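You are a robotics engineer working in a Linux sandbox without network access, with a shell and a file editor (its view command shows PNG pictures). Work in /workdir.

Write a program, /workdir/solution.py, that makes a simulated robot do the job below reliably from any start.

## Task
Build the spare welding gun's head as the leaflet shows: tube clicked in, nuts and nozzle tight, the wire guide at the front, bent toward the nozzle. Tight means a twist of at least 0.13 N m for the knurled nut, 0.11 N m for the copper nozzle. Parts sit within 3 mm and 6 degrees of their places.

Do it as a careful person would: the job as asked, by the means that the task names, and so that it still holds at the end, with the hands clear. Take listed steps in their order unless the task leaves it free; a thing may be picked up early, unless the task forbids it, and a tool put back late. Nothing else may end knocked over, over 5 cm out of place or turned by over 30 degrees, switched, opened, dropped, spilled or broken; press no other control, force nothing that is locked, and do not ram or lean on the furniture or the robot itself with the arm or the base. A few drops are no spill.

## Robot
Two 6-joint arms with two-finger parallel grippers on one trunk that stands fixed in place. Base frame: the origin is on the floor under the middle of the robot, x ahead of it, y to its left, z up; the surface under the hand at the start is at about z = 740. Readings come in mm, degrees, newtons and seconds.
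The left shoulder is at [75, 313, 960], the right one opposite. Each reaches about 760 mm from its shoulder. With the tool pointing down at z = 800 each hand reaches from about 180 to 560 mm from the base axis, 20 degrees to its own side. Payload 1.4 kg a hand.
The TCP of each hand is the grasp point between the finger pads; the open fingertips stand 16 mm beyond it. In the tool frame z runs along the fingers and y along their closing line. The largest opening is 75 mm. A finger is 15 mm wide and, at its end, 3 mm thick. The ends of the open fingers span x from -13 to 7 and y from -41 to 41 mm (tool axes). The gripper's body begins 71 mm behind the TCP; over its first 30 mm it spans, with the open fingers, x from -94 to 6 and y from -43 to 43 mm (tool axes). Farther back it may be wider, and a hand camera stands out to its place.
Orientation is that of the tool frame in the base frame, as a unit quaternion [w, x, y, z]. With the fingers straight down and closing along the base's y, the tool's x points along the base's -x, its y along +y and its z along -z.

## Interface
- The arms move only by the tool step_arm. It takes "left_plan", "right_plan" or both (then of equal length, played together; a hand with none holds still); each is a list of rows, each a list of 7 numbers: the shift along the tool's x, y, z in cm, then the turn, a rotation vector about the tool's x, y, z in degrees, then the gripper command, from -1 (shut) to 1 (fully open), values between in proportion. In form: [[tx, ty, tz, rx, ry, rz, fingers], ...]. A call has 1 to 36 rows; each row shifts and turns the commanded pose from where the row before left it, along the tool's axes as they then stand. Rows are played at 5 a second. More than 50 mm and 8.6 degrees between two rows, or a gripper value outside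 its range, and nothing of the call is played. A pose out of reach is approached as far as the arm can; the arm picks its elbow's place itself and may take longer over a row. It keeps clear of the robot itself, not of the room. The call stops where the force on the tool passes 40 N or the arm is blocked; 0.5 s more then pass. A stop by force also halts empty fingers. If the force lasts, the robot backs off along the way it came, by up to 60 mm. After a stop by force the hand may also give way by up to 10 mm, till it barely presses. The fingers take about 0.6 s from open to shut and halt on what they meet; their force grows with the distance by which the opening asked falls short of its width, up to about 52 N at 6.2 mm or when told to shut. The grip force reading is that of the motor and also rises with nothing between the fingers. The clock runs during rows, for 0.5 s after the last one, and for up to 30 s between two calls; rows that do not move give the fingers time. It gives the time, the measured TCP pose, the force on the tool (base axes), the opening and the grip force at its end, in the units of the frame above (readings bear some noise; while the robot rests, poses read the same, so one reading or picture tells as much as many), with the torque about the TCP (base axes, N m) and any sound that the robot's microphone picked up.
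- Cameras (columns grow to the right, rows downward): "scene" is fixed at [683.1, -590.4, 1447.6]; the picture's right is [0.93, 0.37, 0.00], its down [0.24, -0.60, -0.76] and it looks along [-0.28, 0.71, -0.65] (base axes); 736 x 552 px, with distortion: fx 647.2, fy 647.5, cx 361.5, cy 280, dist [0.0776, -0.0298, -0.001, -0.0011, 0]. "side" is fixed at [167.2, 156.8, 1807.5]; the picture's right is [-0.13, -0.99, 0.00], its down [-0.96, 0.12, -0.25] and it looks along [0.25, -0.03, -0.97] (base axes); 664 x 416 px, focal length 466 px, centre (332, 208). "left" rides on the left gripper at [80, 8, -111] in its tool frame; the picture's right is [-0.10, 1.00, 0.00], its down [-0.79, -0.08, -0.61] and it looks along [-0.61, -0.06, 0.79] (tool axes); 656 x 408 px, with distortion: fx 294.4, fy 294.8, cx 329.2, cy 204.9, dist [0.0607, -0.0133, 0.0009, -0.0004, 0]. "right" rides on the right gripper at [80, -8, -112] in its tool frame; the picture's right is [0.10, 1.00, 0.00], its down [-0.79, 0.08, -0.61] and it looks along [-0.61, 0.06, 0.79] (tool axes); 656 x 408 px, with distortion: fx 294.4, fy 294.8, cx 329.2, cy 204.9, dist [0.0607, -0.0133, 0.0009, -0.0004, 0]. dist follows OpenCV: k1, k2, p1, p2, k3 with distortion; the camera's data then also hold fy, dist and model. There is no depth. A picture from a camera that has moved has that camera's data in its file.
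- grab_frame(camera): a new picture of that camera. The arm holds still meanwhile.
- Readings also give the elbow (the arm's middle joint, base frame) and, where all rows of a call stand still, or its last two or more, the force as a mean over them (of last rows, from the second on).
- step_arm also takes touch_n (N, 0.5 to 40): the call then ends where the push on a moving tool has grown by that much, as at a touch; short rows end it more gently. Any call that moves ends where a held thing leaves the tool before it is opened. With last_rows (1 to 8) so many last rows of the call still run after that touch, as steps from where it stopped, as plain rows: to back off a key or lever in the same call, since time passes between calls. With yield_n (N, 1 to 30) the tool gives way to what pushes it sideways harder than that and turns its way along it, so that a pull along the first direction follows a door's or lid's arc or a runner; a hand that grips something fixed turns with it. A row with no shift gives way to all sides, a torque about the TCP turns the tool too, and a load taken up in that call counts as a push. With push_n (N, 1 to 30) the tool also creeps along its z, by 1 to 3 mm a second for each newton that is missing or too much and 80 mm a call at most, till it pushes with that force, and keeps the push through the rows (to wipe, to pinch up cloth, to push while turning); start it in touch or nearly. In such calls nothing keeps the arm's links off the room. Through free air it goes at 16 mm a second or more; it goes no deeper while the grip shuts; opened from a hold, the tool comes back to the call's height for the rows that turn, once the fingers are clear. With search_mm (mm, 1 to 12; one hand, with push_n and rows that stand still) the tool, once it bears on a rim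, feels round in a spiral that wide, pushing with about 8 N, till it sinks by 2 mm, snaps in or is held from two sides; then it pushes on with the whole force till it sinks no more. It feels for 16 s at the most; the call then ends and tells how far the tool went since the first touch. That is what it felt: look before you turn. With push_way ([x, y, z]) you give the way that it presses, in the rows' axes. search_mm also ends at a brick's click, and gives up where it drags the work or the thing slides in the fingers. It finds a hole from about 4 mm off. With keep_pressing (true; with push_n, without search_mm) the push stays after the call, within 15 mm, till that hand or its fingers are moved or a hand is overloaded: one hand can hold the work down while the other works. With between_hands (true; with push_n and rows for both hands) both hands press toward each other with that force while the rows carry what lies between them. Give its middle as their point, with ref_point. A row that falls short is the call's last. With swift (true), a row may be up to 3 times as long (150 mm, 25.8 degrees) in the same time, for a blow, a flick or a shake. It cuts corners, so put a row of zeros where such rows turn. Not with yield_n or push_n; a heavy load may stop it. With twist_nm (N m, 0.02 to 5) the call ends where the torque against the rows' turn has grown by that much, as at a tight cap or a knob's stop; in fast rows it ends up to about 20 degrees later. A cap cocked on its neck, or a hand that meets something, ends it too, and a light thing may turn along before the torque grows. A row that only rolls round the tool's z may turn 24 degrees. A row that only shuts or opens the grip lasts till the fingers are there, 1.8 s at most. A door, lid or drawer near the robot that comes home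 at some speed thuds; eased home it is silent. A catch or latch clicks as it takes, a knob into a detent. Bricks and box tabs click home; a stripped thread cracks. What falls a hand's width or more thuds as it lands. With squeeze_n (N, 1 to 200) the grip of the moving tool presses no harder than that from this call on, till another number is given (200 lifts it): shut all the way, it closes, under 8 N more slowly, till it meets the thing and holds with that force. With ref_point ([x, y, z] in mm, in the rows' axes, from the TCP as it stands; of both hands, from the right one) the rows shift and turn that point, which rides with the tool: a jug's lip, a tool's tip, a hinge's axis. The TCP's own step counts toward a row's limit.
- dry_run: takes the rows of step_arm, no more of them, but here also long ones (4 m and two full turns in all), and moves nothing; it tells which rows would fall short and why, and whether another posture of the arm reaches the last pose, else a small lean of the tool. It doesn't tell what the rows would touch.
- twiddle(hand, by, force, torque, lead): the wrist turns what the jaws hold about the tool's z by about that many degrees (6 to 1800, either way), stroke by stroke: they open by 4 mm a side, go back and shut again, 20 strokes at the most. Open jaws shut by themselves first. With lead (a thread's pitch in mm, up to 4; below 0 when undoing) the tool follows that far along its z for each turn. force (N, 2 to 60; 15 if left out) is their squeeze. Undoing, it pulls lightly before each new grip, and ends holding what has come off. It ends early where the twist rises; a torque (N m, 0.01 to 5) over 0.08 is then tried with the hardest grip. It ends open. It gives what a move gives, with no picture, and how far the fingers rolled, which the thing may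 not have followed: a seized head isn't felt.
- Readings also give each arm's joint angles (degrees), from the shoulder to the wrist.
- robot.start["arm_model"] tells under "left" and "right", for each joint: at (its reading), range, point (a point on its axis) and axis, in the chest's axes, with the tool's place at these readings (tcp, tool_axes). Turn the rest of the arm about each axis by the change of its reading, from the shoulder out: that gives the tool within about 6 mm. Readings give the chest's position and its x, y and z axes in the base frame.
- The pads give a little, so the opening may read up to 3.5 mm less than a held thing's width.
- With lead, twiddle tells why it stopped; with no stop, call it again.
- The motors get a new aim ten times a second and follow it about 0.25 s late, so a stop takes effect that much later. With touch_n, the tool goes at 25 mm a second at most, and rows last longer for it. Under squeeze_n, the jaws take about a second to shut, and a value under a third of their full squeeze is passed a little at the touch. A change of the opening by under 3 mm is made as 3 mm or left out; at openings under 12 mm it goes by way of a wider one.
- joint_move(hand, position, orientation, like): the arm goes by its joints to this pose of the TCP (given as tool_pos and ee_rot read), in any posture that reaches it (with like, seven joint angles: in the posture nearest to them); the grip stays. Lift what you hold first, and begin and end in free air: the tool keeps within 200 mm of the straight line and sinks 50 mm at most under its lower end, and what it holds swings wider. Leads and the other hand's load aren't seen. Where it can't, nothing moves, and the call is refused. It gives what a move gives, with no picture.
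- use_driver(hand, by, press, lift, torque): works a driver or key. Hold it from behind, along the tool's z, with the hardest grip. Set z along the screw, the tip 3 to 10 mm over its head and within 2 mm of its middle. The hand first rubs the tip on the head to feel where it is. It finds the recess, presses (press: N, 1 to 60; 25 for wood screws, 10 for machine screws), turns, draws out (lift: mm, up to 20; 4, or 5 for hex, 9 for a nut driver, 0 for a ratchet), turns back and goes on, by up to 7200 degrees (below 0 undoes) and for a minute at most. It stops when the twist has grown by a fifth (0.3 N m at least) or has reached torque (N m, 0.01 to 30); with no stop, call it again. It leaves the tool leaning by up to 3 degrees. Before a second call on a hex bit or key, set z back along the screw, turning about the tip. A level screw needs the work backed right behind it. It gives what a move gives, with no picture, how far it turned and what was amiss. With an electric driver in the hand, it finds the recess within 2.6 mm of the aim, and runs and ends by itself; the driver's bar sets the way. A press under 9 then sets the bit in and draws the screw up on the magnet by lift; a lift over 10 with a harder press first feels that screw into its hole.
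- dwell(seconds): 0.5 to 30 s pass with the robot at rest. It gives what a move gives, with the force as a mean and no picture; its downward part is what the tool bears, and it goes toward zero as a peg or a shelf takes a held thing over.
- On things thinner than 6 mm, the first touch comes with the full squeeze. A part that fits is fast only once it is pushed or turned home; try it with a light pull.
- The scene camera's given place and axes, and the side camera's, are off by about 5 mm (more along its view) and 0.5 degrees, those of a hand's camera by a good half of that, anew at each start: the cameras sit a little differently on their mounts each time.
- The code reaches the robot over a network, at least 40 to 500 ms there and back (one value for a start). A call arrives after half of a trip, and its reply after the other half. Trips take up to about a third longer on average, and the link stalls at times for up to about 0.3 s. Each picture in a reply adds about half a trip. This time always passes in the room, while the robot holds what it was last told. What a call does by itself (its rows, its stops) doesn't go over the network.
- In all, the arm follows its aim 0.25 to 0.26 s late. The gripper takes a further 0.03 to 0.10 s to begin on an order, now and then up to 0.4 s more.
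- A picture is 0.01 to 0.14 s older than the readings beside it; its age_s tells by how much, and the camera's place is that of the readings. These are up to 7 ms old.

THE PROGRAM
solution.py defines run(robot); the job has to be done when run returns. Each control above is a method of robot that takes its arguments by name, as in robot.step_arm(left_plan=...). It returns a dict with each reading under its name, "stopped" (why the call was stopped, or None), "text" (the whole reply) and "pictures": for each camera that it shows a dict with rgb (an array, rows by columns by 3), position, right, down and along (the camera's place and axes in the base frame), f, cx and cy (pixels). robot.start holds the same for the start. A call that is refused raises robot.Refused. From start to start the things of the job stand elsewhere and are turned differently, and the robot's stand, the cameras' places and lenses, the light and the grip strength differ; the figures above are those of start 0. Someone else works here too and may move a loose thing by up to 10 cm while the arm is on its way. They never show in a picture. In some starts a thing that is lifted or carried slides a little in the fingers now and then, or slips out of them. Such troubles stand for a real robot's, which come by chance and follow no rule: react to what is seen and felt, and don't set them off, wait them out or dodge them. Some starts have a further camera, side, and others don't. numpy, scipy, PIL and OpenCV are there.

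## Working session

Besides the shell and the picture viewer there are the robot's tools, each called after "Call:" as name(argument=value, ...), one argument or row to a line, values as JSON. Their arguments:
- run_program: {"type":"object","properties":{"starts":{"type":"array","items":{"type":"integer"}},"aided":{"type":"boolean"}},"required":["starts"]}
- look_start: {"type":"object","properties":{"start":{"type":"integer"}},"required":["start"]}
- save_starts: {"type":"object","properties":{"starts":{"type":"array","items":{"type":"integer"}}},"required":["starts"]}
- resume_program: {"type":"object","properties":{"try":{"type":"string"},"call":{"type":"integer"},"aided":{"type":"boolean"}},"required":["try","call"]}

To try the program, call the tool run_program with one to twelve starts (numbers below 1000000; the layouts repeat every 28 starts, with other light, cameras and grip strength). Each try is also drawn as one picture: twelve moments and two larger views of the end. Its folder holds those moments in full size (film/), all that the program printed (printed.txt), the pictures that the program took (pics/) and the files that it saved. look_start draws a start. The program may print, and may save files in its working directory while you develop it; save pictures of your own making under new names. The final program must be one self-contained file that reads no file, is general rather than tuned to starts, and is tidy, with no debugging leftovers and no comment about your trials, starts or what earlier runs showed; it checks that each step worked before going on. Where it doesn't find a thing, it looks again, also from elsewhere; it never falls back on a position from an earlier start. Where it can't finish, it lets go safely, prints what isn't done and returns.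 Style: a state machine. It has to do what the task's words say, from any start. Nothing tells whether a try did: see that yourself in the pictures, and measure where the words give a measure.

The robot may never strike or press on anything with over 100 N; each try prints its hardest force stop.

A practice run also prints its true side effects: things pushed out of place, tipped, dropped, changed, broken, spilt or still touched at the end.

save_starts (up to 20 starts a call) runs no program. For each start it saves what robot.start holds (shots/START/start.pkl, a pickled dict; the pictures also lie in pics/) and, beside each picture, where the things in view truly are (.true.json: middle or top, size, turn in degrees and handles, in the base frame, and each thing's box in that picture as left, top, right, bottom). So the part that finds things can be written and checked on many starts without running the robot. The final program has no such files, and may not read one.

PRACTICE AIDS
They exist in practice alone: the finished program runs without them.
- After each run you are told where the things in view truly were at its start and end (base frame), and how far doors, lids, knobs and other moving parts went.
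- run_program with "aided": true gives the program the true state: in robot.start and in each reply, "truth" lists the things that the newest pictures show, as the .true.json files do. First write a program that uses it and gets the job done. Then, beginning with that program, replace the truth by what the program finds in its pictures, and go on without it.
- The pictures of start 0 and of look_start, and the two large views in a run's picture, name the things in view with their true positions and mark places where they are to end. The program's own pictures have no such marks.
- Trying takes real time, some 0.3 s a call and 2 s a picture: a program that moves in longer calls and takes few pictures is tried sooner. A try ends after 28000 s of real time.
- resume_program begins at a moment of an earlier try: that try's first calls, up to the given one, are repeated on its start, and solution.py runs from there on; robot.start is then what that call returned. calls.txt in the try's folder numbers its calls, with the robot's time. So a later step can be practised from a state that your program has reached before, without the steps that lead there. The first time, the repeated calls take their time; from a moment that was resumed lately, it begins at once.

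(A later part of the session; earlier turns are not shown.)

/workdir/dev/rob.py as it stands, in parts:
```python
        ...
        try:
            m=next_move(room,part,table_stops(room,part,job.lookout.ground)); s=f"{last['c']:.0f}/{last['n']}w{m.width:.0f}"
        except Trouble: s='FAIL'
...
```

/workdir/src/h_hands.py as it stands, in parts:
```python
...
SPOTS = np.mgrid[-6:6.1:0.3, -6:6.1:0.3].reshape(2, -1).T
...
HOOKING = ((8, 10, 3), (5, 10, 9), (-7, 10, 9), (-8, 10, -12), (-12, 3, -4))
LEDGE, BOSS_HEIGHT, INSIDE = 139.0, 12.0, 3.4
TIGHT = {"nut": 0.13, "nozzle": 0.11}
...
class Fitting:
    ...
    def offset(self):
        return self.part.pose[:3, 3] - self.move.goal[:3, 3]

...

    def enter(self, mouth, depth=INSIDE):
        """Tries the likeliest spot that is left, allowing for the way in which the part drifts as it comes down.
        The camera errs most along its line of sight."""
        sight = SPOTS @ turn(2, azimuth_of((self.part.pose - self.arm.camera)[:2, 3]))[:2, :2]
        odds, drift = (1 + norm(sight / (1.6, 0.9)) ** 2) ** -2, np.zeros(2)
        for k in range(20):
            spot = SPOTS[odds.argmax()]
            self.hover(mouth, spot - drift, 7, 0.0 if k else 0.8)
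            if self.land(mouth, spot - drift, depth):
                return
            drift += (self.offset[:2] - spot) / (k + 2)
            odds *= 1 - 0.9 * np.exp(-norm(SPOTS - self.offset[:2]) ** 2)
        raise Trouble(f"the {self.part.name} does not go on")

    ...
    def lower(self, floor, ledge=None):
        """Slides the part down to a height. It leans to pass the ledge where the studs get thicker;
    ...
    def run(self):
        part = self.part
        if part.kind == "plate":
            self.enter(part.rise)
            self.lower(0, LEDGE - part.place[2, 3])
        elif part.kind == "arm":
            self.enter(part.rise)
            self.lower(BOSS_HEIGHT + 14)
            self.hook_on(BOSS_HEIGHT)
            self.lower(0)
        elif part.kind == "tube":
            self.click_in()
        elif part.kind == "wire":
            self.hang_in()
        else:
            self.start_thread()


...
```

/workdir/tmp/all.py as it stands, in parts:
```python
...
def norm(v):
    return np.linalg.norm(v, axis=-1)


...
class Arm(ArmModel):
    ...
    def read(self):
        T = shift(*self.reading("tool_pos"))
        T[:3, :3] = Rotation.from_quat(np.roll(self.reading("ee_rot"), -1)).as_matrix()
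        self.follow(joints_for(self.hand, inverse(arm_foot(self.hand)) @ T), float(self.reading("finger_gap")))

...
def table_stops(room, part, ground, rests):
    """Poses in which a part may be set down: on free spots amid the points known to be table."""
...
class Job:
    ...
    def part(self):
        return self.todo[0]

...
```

```bash
cd /workdir; sed -n '/^def tube_shape/,/^def wire_guide_shape/p' src/b_shapes.py; cat src/c_vision.py src/d_world.py
```

```text
def tube_shape():
    s = Shape()
    s.cone(0, 18, 6, 6, "grey", (True, False))
    s.cone(18, 63, 7.5, 7.5, "grey")
    s.cone(63, 71, 4.45, 4.45, "grey", (False, True))
    return s


def guide_arm_shape():
    s = Shape()
    for quarter in range(4):
        s.block((10.2, -13.75, 0), (13.75, 13.75, 11.8), "brass", turn(2, 90 * quarter))
    s.box_edges((-13.75, -13.75, 0), (13.75, 13.75, 11.8), 0.5)
    s.box((-8.85, -45.1, 0), (8.85, -13.7, 11.8), "brass", 0.5, [FAR_END])
    s.square((0, 0, 11.8), 10.2)
    s.square((0, SOCKET_Y, 11.8), 4.5)
    return s


def nozzle_shape():
    s = Shape()
    s.cone(0, 14, 10.9, 10.9, "copper")
    s.cone(14, 36, 10, 4, "copper", (False, True))
    s.circle(0 * EZ, 5.3, -1)
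    return s


def wire_guide_shape():


# ---------------------------------------------------------------------------------------------
# Pictures: colours, edges, and the fit of a shape to them
# ---------------------------------------------------------------------------------------------

GAMMA = 2.2


def ramp(x, zero, one):
    return np.clip((x - zero) / (one - zero), 0, 1)


def colour_maps(rgb):
    """How much each pixel looks like each material, judged against the table's wood."""
    logs = np.log(cv2.GaussianBlur(rgb.astype(np.float32), (0, 0), 0.9) + 6)
    tones = np.dstack([logs[..., 0] - logs[..., 1], logs[..., 2] - logs[..., 1], logs.mean(2)])
    wood = (np.abs(tones[..., 0] - 0.2) < 0.17) & (np.abs(tones[..., 1] + 0.42) < 0.16) & (tones[..., 2] > 3.9)
    tones -= np.median(tones[wood], 0) if wood.sum() > 2000 else (0.2, -0.41, 4.8)
    red, blue, light = np.moveaxis(tones, 2, 0)
    plain = ramp(red, -0.55, -0.42) * ramp(red, 0.15, 0.0) * ramp(blue, 0.72, 0.58)
    return {
        "green": ramp(red, -0.4, -0.65) * ramp(blue, 0.45, 0.25),
        "blue": ramp(red, -0.35, -0.55) * ramp(blue, 0.4, 0.6),
        "red": ramp(red, 0.5, 0.7) * ramp(blue, -0.45, -0.3),
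        "copper": ramp(red, 0.1, 0.22) * ramp(red, 0.85, 0.7) * ramp(blue, 0.1, 0.0),
        "brass": ramp(blue, -0.08, -0.2) * ramp(red, 0.32, 0.22) * ramp(red, -0.25, -0.12),
        "grey": plain * ramp(blue, 0.08, 0.17) * ramp(light, -0.8, -0.55),
        "dark": plain * np.maximum(ramp(blue, -0.05, 0.08) * ramp(light, -0.25, -0.55),
                                   ramp(blue, -0.22, -0.12) * ramp(light, -0.95, -1.2)),
        "white": plain * ramp(red, -0.24, -0.18) * ramp(blue, 0.12, 0.2) * ramp(light, -0.1, 0.1),
        "wood": ramp(np.abs(red), 0.16, 0.1) * ramp(np.abs(blue), 0.17, 0.1) * ramp(light, -1.2, -0.9),
    }


class Picture:
    """Works in the camera's frame. Its screens are (shape, pose) pairs that may stand in the way."""

    def __init__(self, data):
        self.rgb = data["rgb"]
        self.size = np.array(self.rgb.shape[1::-1])
        self.focal = np.array([data["f"], data.get("fy", data["f"])])
        self.centre = np.array([data["cx"], data["cy"]]) - 0.5
        self.dist = np.array(data.get("dist", np.zeros(5)), float)
        self.light = cv2.GaussianBlur((self.rgb.astype(np.float32) / 128) ** GAMMA * 128, (0, 0), 0.6)
        self.colours = colour_maps(self.rgb)
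        self.screens = []

    def pixels(self, points):
        flat = np.clip(points[..., :2] / np.maximum(points[..., 2:], 1), -1.7, 1.7)
        x, y = flat[..., 0], flat[..., 1]
        k1, k2, p1, p2, k3 = self.dist
        r = x * x + y * y
        gain = 1 + r * (k1 + r * (k2 + r * k3))
        return np.stack([x * gain + 2 * p1 * x * y + p2 * (r + 2 * x * x),
                         y * gain + p1 * (r + 2 * y * y) + 2 * p2 * x * y], -1) * self.focal + self.centre

    def rays(self, pixels):
        rays = np.c_[(pixels - self.centre) / self.focal, np.ones(len(pixels))]
        for _ in range(5):
            rays[:, :2] += 0.9 * (pixels - self.pixels(rays)) / self.focal
        return rays

    def shows(self, shape, pose, points):
        """Which points of the shape are in the picture with nothing in front of them."""
        spots = apply(pose, points)
        seen = (spots[:, 2] > 30) & (np.abs(self.pixels(spots) - self.size / 2) < self.size / 2 - 5).all(1)
        seen[seen] = ~shape.hides(points[seen], inverse(pose)[:3, 3])
        for screen, place in self.screens:
            back = inverse(place)
            seen[seen] = ~screen.hides(apply(back, spots[seen]), back[:3, 3], 1.0, 2.5)
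        return seen

    def edge_offsets(self, pixels, normals, reach):
        """The strongest edges across each pixel: how far along the normal, and how clear (0 to 1)."""
        steps = np.arange(-reach - 1.5, reach + 1.51, 0.5)
        profile = 0
        for aside in (-1, 0, 1):
            line = (pixels + aside * normals[:, ::-1] * [-1, 1])[:, None] + steps[:, None] * normals[:, None]
            profile += cv2.remap(self.light, line.astype(np.float32), None, cv2.INTER_CUBIC,
                                 borderMode=cv2.BORDER_REPLICATE) / 3
        rise = profile[:, 2:] - profile[:, :-2]
        mean = rise.mean(2)
        slope = np.sqrt(mean ** 2 + 1.5 * ((rise - mean[..., None]) ** 2).sum(2))
        a, b, c = slope[:, :-2], slope[:, 1:-1], slope[:, 2:]
        contrast = b / GAMMA / (np.maximum(profile[:, 2:-2].mean(2), 4) / 128) ** (1 - 1 / GAMMA)
        contrast *= (b >= a) & (b > c)
        offsets = steps[2:-2] + 0.25 * (a - c) / np.minimum(a - 2 * b + c, -1e-6)
        best = np.argsort(-contrast, 1)[:, :2 + int(reach / 3)]
        return np.take_along_axis(offsets, best, 1), ramp(np.take_along_axis(contrast, best, 1), 2, 9)

    def edge_model(self, shape, pose):
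        """Pixels and normals of the visible edges, and how they move with a twist of the shape."""
        points, tangents = shape.edges(inverse(pose)[:3, 3])
        seen = self.shows(shape, pose, points)
        points, tangents = points[seen], tangents[seen]
        pixels = self.pixels(apply(pose, points))
        rates = np.stack([self.pixels(apply(pose, points + 0.1 * e)) - pixels for e in np.eye(3)], 1) * 10
        along = np.einsum("ni,nij->nj", tangents, rates)
        normals = along[:, ::-1] * [-1, 1] / (norm(along)[:, None] + 1e-9)
        pull = np.einsum("nij,nj->ni", rates, normals)
        long = norm(along) > 0.25 * norm(pull)
        return pixels[long], normals[long], np.c_[pull, np.cross(points, pull) * RAD][long]

    def colour_share(self, shape, pose):
        """The share of the visible surface that has the shape's colour."""
        points, normals, colours = shape.skin
        sight = inverse(pose)[:3, 3] - points
        facing = (normals * sight).sum(1) / norm(sight)
        seen = (facing > 0.1) & self.shows(shape, pose, points + 0.3 * normals)
        x, y = self.pixels(apply(pose, points[seen])).round().astype(int).T
        likeness = np.array([self.colours[c][j, i] for c, i, j in zip(colours[seen], x, y)])
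        return likeness @ facing[seen] / facing[seen].sum() if seen.any() else 0.0

    def silhouette(self, solids, pose, size, corner=(0, 0)):
        mask = np.zeros(size[::-1], np.uint8)
        for solid in solids:
            spots = apply(pose, solid.corners)
            if spots[:, 2].min() > 5:
                outline = cv2.convexHull(((self.pixels(spots) - corner) * 8).astype(np.int32))
                cv2.fillConvexPoly(mask, outline, 1, cv2.LINE_8, 3)
        return mask


class Match:
    """The fit of a shape's edges to a picture, from a guess of its pose and that guess's covariance."""

    NOISE, STARTS = 0.6, 240

    def __init__(self, picture, shape, guess, spread):
        self.pose, self.samples, self.quality = guess, 0, 0.0
        self.firmness, self.pull = np.zeros((6, 6)), np.zeros(6)
        prior = np.linalg.inv(spread)
        rng = np.random.default_rng(1)
        for narrowing in (1.0, 0.25, 0.0, 0.0):
            pixels, normals, rates = picture.edge_model(shape, self.pose)
            if len(pixels) < 8:
                return
            blur = narrowing * np.sqrt(np.einsum("ni,ij,nj->n", rates, spread, rates)).mean()
            offsets, clear = picture.edge_offsets(pixels, normals, round(min(2 + 3 * blur, 30)))
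            starts = rng.multivariate_normal(np.zeros(6), spread, 1 + int(self.STARTS * min(blur / 3, 1)))
            starts[0] = 0
            home = untwist(inverse(self.pose) @ guess)
            step, weights, aims = self._descend(rates, offsets, clear, narrowing * starts, home, prior, blur)
            self.pose = self.pose @ twist(step)
        self.samples, self.quality = len(pixels), weights.mean()
        weights = weights / self.NOISE ** 2
        self.firmness = rates.T @ (rates * weights[:, None])
        self.pull = rates.T @ (weights * (aims - rates @ step))

    def _descend(self, rates, offsets, clear, steps, home, prior, blur):
        squares = (rates[:, :, None] * rates[:, None]).reshape(-1, 36)
        for width in np.geomspace(min(0.7 + 0.5 * blur, 3.5), 0.6, 7):
            near = clear * np.exp(-0.5 * ((offsets - (steps @ rates.T)[..., None]) / width) ** 2)
            found = near.sum(2)
            weights = found / (found + 0.12)
            aims = (near * offsets).sum(2) / (found + 1e-12)
            away = steps - home
            score = 0.5 * np.log1p(found / 0.25).sum(1) - 0.5 * ((away @ prior) * away).sum(1)
            keep = np.argsort(-score)[:1 + int(0.6 * len(steps))]
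            weights, aims = weights[keep], aims[keep]
            trust = weights / max(width, self.NOISE) ** 2
            steps = np.linalg.solve((trust @ squares).reshape(-1, 6, 6) + prior,
                                    ((trust * aims) @ rates + prior @ home)[..., None])[..., 0]
        return steps[0], weights[0], aims[0]


# ---------------------------------------------------------------------------------------------
# The estimate of the room: one Kalman filter over the arms' errors and the things' poses
# ---------------------------------------------------------------------------------------------

TABLE_HEIGHT = 740.0
FINGERS, PALM, OPEN_JAWS = {side: finger_shape(side) for side in (-1, 1)}, palm_shape(), open_jaws_shape()


def variances(*sigmas):
    return np.diag(np.square(np.array(sigmas, float)))


class Node:
    """An uncertain pose; span names its six numbers in the filter."""

    def __init__(self, pose, span):
        self.pose, self.span = pose, span


class Belief:
    def __init__(self):
        self.cov, self.nodes = np.zeros((0, 0)), []

    def add(self, pose, cov):
        self.cov = np.pad(self.cov, (0, 6))
        self.nodes.append(Node(pose, slice(len(self.cov) - 6, len(self.cov))))
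        self.reset(self.nodes[-1], pose, cov)
        return self.nodes[-1]

    def reset(self, node, pose, cov):
        self.fade(node, 0.0, cov)
        node.pose = pose

    def fade(self, node, keep, cov):
        self.cov[node.span] *= keep
        self.cov[:, node.span] *= keep
        self.cov[node.span, node.span] += (1 - keep ** 2) * cov

    def loosen(self, node, cov):
        self.cov[node.span, node.span] += cov

    def rates(self, chain):
        """The twist of a chain's end, in the gun's frame, for each number of the filter."""
        rates = np.zeros((6, len(self.cov)))
        for node, pose in chain:
            rates[:, node.span] = adjoint(pose)
        return rates

    def fuse(self, relation, pose, firmness, pull):
        """Takes in a measured pose; relation() gives its expected value and that value's rates."""
        moved = np.zeros(len(self.cov))
        for _ in range(3):
            expected, rates = relation()
            gap = untwist(inverse(pose) @ expected) - rates @ moved
            gain = self.cov @ rates.T @ np.linalg.inv(np.eye(6) + firmness @ rates @ self.cov @ rates.T)
            step = gain @ (pull - firmness @ gap) - moved
            for node in self.nodes:
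                node.pose = node.pose @ twist(step[node.span])
            moved += step
        self.cov -= gain @ firmness @ rates @ self.cov
        self.cov = (self.cov + self.cov.T) / 2


class ArmModel:
    """Where the tool and its camera truly are for given joint readings."""

    SWAY, PLAY = variances(0.7, 0.9, 0.7, 0.13, 0.13, 0.13), variances(3, 3, 3, 1.2, 1.2, 1.2)

    def __init__(self, hand, belief, base):
        self.hand, self.belief, self.base = hand, belief, base
        self.foot = belief.add(arm_foot(hand), variances(4, 4, 4, 0.6, 0.6, 0.6))
        self.flaws = []
        for axis, sigma in zip((2, 1, 1, 1, 0, 2), (1.2, 1.2, 1.5, 3.0, 1.5, 1.5)):
            self.flaws.append(belief.add(np.eye(4), variances(0.7, 0.4, 1.2, *np.where(np.arange(3) == axis, sigma, 0.15))))
        self.flaws.append(belief.add(np.eye(4), self.SWAY))
        self.mount = belief.add(camera_mount(hand), variances(2.5, 2.5, 4, 0.35, 0.35, 0.35))
        self.q, self.gap = None, FULL_GAP

    def follow(self, q, gap):
        """The part of the error that the joints don't explain, such as their play, changes as the arm moves."""
        if self.q is not None:
            keep = math.exp(-norm(q - self.q) / 30)
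            sway = self.flaws[-1]
            sway.pose = blend(np.eye(4), sway.pose, keep)
            self.belief.fade(sway, min(keep, 0.8) if norm(q - self.q) > 0.3 else keep, self.SWAY)
        self.q, self.gap = q, gap

    def doubt(self):
        """Allows for a joint that has gone through its play."""
        self.belief.loosen(self.flaws[-1], self.PLAY)

    def poses(self, q):
        foot = self.base.pose @ self.foot.pose
        return [foot @ pose for pose in links(self.hand, q, [flaw.pose for flaw in self.flaws])]

    def chain(self):
        return [(self.base, self.base.pose), (self.foot, self.base.pose @ self.foot.pose),
                *zip(self.flaws, self.poses(self.q))]

    def camera_chain(self):
        chain = self.chain()
        return chain + [(self.mount, chain[-1][1] @ self.mount.pose)]

    @property
    def tool(self):
        return self.poses(self.q)[-1]

    @property
    def camera(self):
        return self.tool @ self.mount.pose

    @property
    def home(self):
        """Where the arm's foot stands."""
        return (self.base.pose @ self.foot.pose)[:3, 3]

    def joints(self, tool, rounds=3):
        aim = inverse(self.base.pose @ self.foot.pose) @ tool
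        for _ in range(rounds):
            aim = aim @ inverse(self.poses(joints_for(self.hand, aim))[-1]) @ tool
        return joints_for(self.hand, aim)

    def gripper(self, tool, gap):
        return [(PALM, tool)] + [(FINGERS[side], tool @ shift(y=side * gap / 2)) for side in FINGERS]


class Thing:
    """Rests are the ways it can lie on the table, each with the turn after which it looks the same."""

    def __init__(self, name, shape, rests):
        self.name, self.shape, self.rests = name, shape, rests
        self.vivid = shape.solids[0].colour in ("green", "blue", "red")
        self.shiny = any(solid.colour in ("grey", "brass") for solid in shape.solids)
        self.node = None
        self.known = self.fitted = False
        self.holder = None

    def chain(self):
        if self.holder is None:
            return [(self.node, self.node.pose)]
        chain = self.holder.chain()
        return chain + [(self.node, chain[-1][1] @ self.node.pose)]

    @property
    def pose(self):
        return self.chain()[-1][1]


def on_table(pose, slide, spin, lift=0.2, tip=0.2):
    """Covariance, in a thing's own frame, of sliding and spinning on a level surface."""
    A = np.kron(np.eye(2), pose[:3, :3].T)
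    return A @ variances(slide, slide, lift, tip, tip, spin) @ A.T


def in_hand(part, slide, swing, across=0.0, cant=0.0):
    """Covariance, in a held part's own frame, of sliding and swinging between the pads."""
    A = adjoint(inverse(part.node.pose))
    return A @ variances(slide, across, slide, cant, swing, cant) @ A.T


class View(Picture):
    """A picture of a hand's camera, tied to the estimate of the room."""

    def __init__(self, data, arm, room):
        super().__init__(data)
        self.arm, self.room, self.belief = arm, room, room.belief

    def _screen_for(self, thing):
        bodies = self.room.screens(thing) + [body for arm in self.room.arms for body in arm.gripper(arm.tool, arm.gap)]
        back = inverse(self.arm.camera)
        self.screens = [(shape, back @ pose) for shape, pose in bodies]

    def _relation(self, chain):
        camera = self.arm.camera_chain()
        rates = self.belief.rates(chain) - self.belief.rates(camera)
        return inverse(camera[-1][1]) @ chain[-1][1], adjoint(inverse(chain[-1][1])) @ rates

    def _fuse(self, chain, match):
        """The edge samples share their errors, so they count for less than their number."""
        eye = inverse(match.pose)[:3, 3]
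        floor = variances(0.12, 0.12, 0.12, 0.1, 0.1, 0.1)
        floor[:3, :3] += np.outer(eye, eye) * 0.003 ** 2
        soften = np.linalg.inv((1 + match.samples / 20) * np.eye(6) + match.firmness @ floor)
        self.belief.fuse(lambda: self._relation(chain()), match.pose, soften @ match.firmness, soften @ match.pull)

    def spread(self, chain):
        pose, rates = self._relation(chain)
        return pose, 2.0 * rates @ self.belief.cov @ rates.T + variances(0.3, 0.3, 0.3, 0.2, 0.2, 0.2)

    def measure_jaws(self):
        self.screens = []
        match = Match(self, OPEN_JAWS, *self.spread(self.arm.chain()))
        if match.quality > 0.6:
            self._fuse(self.arm.chain, match)
        return match.quality > 0.6

    def showing(self, thing):
        """How many of the thing's edge samples the picture should show."""
        self._screen_for(thing)
        return len(self.edge_model(thing.shape, inverse(self.arm.camera) @ thing.pose)[0])

    def measure(self, thing, guess=None, least=0.55, jolt=None):
        """Refines the estimate with the thing's edges; false if it isn't where it is expected.
        Jolt is the covariance of a sudden shift, which is believed only if it fits clearly better."""
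        self._screen_for(thing)
        pose, spread = guess or self.spread(thing.chain())
        calm = match = Match(self, thing.shape, pose, spread)
        if jolt is not None:
            jolted = Match(self, thing.shape, pose, spread + jolt)
            match = jolted if jolted.quality > calm.quality + 0.08 else calm
        if not self.accepts(thing, match, least):
            return False
        if match is not calm:
            self.belief.loosen(thing.node, jolt)
        self._fuse(thing.chain, match)
        return True

    def accepts(self, thing, match, least):
        """Clear edges make up for a lack of colour, above all on shiny metal."""
        colour = min(0.45, 2.5 * (0.82 - match.quality)) if thing.shiny else min(0.4, 3 * (0.88 - match.quality))
        return match.samples >= 15 and match.quality >= least and self.colour_share(thing.shape, match.pose) >= colour

    def likeliest(self, thing, poses):
        """The pose near which the thing fits best; the first one is favoured."""
        self._screen_for(thing)
        back, spread = inverse(self.arm.camera), self.spread(thing.chain())[1]
        matches = [Match(self, thing.shape, back @ pose, spread) for pose in poses]
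        merits = [match.quality * self.accepts(thing, match, 0.5) for match in matches]
        return poses[np.argmax(merits + 0.06 * (np.arange(len(poses)) == 0))]

    def on_level(self, pixels, height):
        camera = self.arm.camera
        rays = self.rays(np.atleast_2d(pixels)) @ camera[:3, :3].T
        return camera[:3, 3] + rays * (height - camera[2, 3]) / np.minimum(rays[:, 2:], -1e-3)

    def _free(self):
        """The pixels in which no known thing can hide the one looked for."""
        hidden = np.zeros(self.size[::-1], np.uint8)
        for shape, pose in self.screens:
            hidden |= self.silhouette([s for s in shape.solids if s.colour != "wood"], pose, self.size)
        return 1 - cv2.dilate(hidden, np.ones((5, 5))).astype(np.float32)

    def _candidates(self, shape, rests):
        """Poses on the table whose outline covers a patch of the shape's colours, the best first."""
        free = self._free()
        maps = (free * np.max([self.colours[solid.colour] for solid in shape.solids], 0), free,
                free * (1 - np.maximum(self.colours["wood"], self.colours["brass"])))
        blobs = np.uint8(free * self.colours[shape.solids[0].colour] > 0.5)
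        _, _, stats, centres = cv2.connectedComponentsWithStats(cv2.morphologyEx(blobs, cv2.MORPH_CLOSE, np.ones((3, 3))))
        found = []
        for area, centre in zip(stats[1:, cv2.CC_STAT_AREA], centres[1:]):
            for rest in rests if area > 25 else ():
                found += sorted(self._covers(shape, *rest, area, centre, maps), key=lambda c: -c[0])[:3]
        return sorted((c for c in found if c[0] > 0.35), key=lambda c: -c[0])

    def _covers(self, shape, rest, period, area, centre, maps):
        camera = self.arm.camera
        points, _, colours = shape.skin
        middle = apply(rest, points[colours == shape.solids[0].colour].mean(0))
        spot = self.on_level(centre, middle[2])[0]
        if norm(spot - camera[:3, 3]) > 750:
            return
        for yaw in np.arange(0, period, 12):
            pose = shift(*spot) @ turn(2, yaw) @ shift(*-middle) @ rest
            corners = self.pixels(apply(inverse(camera) @ pose, shape.corners))
            corner = np.floor(corners.min(0) - 6)
            size = np.ceil(corners.max(0) + 7 - corner).astype(int)
            mask = self.silhouette(shape.solids, inverse(camera) @ pose, size, corner)
            if size.max() > 600 or not 0.12 < area / (mask.sum() + 1) < 2.5:
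                continue
            reach = 3 + size.max() // 5
            ring = cv2.dilate(mask, np.ones((11, 11))) - cv2.dilate(mask, np.ones((3, 3)))
            covered, shown, foreign = (
                cv2.matchTemplate(cv2.warpAffine(image, np.c_[np.eye(2), reach - corner], (size + 2 * reach).tolist()),
                                  np.float32(kernel / kernel.sum()), cv2.TM_CCORR)
                for image, kernel in zip(maps, (mask, mask, ring)))
            _, best, _, place = cv2.minMaxLoc(covered / (0.7 * shown + 0.3) * (1 - 0.9 * foreign))
            best *= min(1, 1.5 * mask.sum() / area)
            yield best, shift(*self.on_level(centre + place - reach, middle[2])[0] - spot) @ pose

    def find(self, thing, rests, least=0.3):
        """Searches the table for a thing; gives its pose and the guess from which to measure it."""
        self._screen_for(thing)
        best, back = (least / 2 if thing.vivid else least, None), inverse(self.arm.camera)
        for cover, pose in self._candidates(thing.shape, rests)[:3 + 3 * len(rests)]:
            eye = inverse(back @ pose)[:3, 3]
            spread = on_table(pose, 0.008 * norm(eye), 7, 1.5, 2.5)
            spread[:3, :3] += np.outer(eye, eye) * 0.02 ** 2
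            match = Match(self, thing.shape, back @ pose, spread)
            merit = match.quality * cover * self.colour_share(thing.shape, match.pose)
            if match.samples >= 15 and match.quality > 0.62 and merit > best[0]:
                best = merit, (pose, (match.pose, spread / 9))
        return best[1]

    def find_sheet(self, sheet, width):
        """The pose of a sheet that stands on the table, from the line where white meets wood."""
        self._screen_for(sheet)
        rim = (self._free() * self.colours["white"] > 0.5) & (cv2.dilate(self.colours["wood"], np.ones((5, 5))) > 0.8)
        spots = self.on_level(np.argwhere(rim)[:, ::-1], 0)[:, :2]
        spots = spots[norm(spots - self.arm.camera[:2, 3]) < 750]
        best = (60, None)
        for yaw in np.arange(-50, 51.0) if len(spots) else ():
            along, away = (spots @ turn(2, yaw)[:2, :2]).T
            counts, marks = np.histogram(away, np.arange(-1500, 1500, 3))
            line = marks[np.convolve(counts, np.ones(3), "same").argmax()] + 1.5
            on_line = np.sort(along[np.abs(away - line) < 5])
            if len(on_line) > best[0]:
                ends = on_line[[4, -5]]
                best = len(on_line), turn(2, yaw) @ shift(ends.mean(), line) if abs(np.ptp(ends) - width) < 35 else None
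        return best[1]
```

```bash
cd /workdir; python - <<'E'
import re
p='src/h_hands.py'; s=open(p).read()
s=s.replace('''    def enter(self, mouth, depth=INSIDE):''','''    def enter(self, mouth, depth=INSIDE, play=1.0):''')
s=s.replace('''np.exp(-norm(SPOTS - self.offset[:2]) ** 2)''','''np.exp(-(norm(SPOTS - self.offset[:2]) / play) ** 2)''')
s=s.replace('''            self.enter(part.rise)
            self.lower(BOSS_HEIGHT + 14)''','''            self.enter(part.rise, TUBE_SPIGOT + INSIDE, 2.5)
            self.lower(BOSS_HEIGHT + 14)''')
s=s.replace('''LEDGE, BOSS_HEIGHT, INSIDE = 139.0, 12.0, 3.4''','''LEDGE, BOSS_HEIGHT, TUBE_SPIGOT, INSIDE = 139.0, 12.0, 8.0, 3.4''')
open(p,'w').write(s)
p='dev/rob.py'; s=open(p).read()
s=s.replace("table_stops(room,part,job.lookout.ground)","table_stops(room,part,job.lookout.ground,part.rests[:3])")
open(p,'w').write(s)
E
dev/mk.sh full.py; cd dev; (time python mock.py 3 0 > /tmp/m1.txt 2>&1 &  time python mock.py 5 10 > /tmp/m2.txt 2>&1; wait); cat /tmp/m1.txt /tmp/m2.txt; ls; cat sumr.py
```

```text
2256 solution.py
3 ['end: calls 246 t=500.20000000000147 real=65 todo 0']
0 ['end: calls 507 t=543.900000000001 real=162 todo 0']
5 ['end: calls 245 t=504.50000000000136 real=77 todo 0']
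10 ['end: calls 506 t=534.5000000000014 real=175 todo 0']
a1.py
a2.py
a3.py
base.py
c1.py
c2.py
c3.py
c4.py
c5.py
c6.py
c7.py
devtail.py
e1.py
e2.py
e3.py
f1.py
f2.py
fr1.py
fr2.py
full.py
g1.py
g2.py
g3.py
g4.py
g5.py
g6.py
g7.py
geo.py
h1.py
h2.py
k1.py
k2.py
k3.py
k4.py
kinfit.py
kp.py
l1.py
l2.py
l3.py
ledge.py
lf.py
lg.py
lib.py
mk.sh
mock.py
n1.py
n2.py
n3.py
n4.py
n5.py
n6.py
noscrew.py
p1.py
p2.py
p3.py
q1.py
q2.py
q3.py
q4.py
q5.py
q6.py
rob.py
s1.py
short.py
show.py
sumr.py
t1.py
t2.py
t3.py
vis0.py
w1.py
w2.py
w3.py
w4.py
x1.py
x2.py
x3.py
x4.py
x5.py
x6.py
x7.py
y1.py
y2.py
y3.py
y4.py
y5.py
y6.py
z1.py
z10.py
z2.py
z3.py
z4.py
z5.py
z6.py
z7.py
z8.py
z9.py
import sys,glob,re
for d in sorted(glob.glob(f'/workdir/runs/{int(sys.argv[1]):03d}_start*')):
    try: T=open(d+'/trace.txt').read()
    except: continue
    out=[]
    for seg in re.split(r'(?=\[\d+\] t=\d+ NEXT_PART)',T)[1:]:
        m=re.match(r'\[\d+\] t=\d+ NEXT_PART ?(\w*) ?(\w*)',seg)
        if not m[1]: continue
        c=lambda w: len(re.findall(w,seg))
        s=m[1][:3]+':'+''.join(f'{k}{c(w)}' for k,w,least in (('L',r'\] land ',1),('w',r'\] lower ',5),('K',r'\] hook ',1),('S','STAGE',0),('D','DOUBT',0),('T','TROUBLE',0),('P',' PLAN ',1),('i','inspect ',2 if m[1] in('knurled','copper') else 1),('s','stroke ',0),('d',r'\] drawn',1),('X',r'stopped: (?!.*torque)',0),('R','out of reach',0)) if c(w)>least)
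        if not s.endswith(':'): out.append(s)
    print(d[-8:],' '.join(out))
real	2m43.118s
user	2m40.552s
sys	0m0.353s

real	2m55.992s
user	5m34.722s
sys	0m0.606s
```

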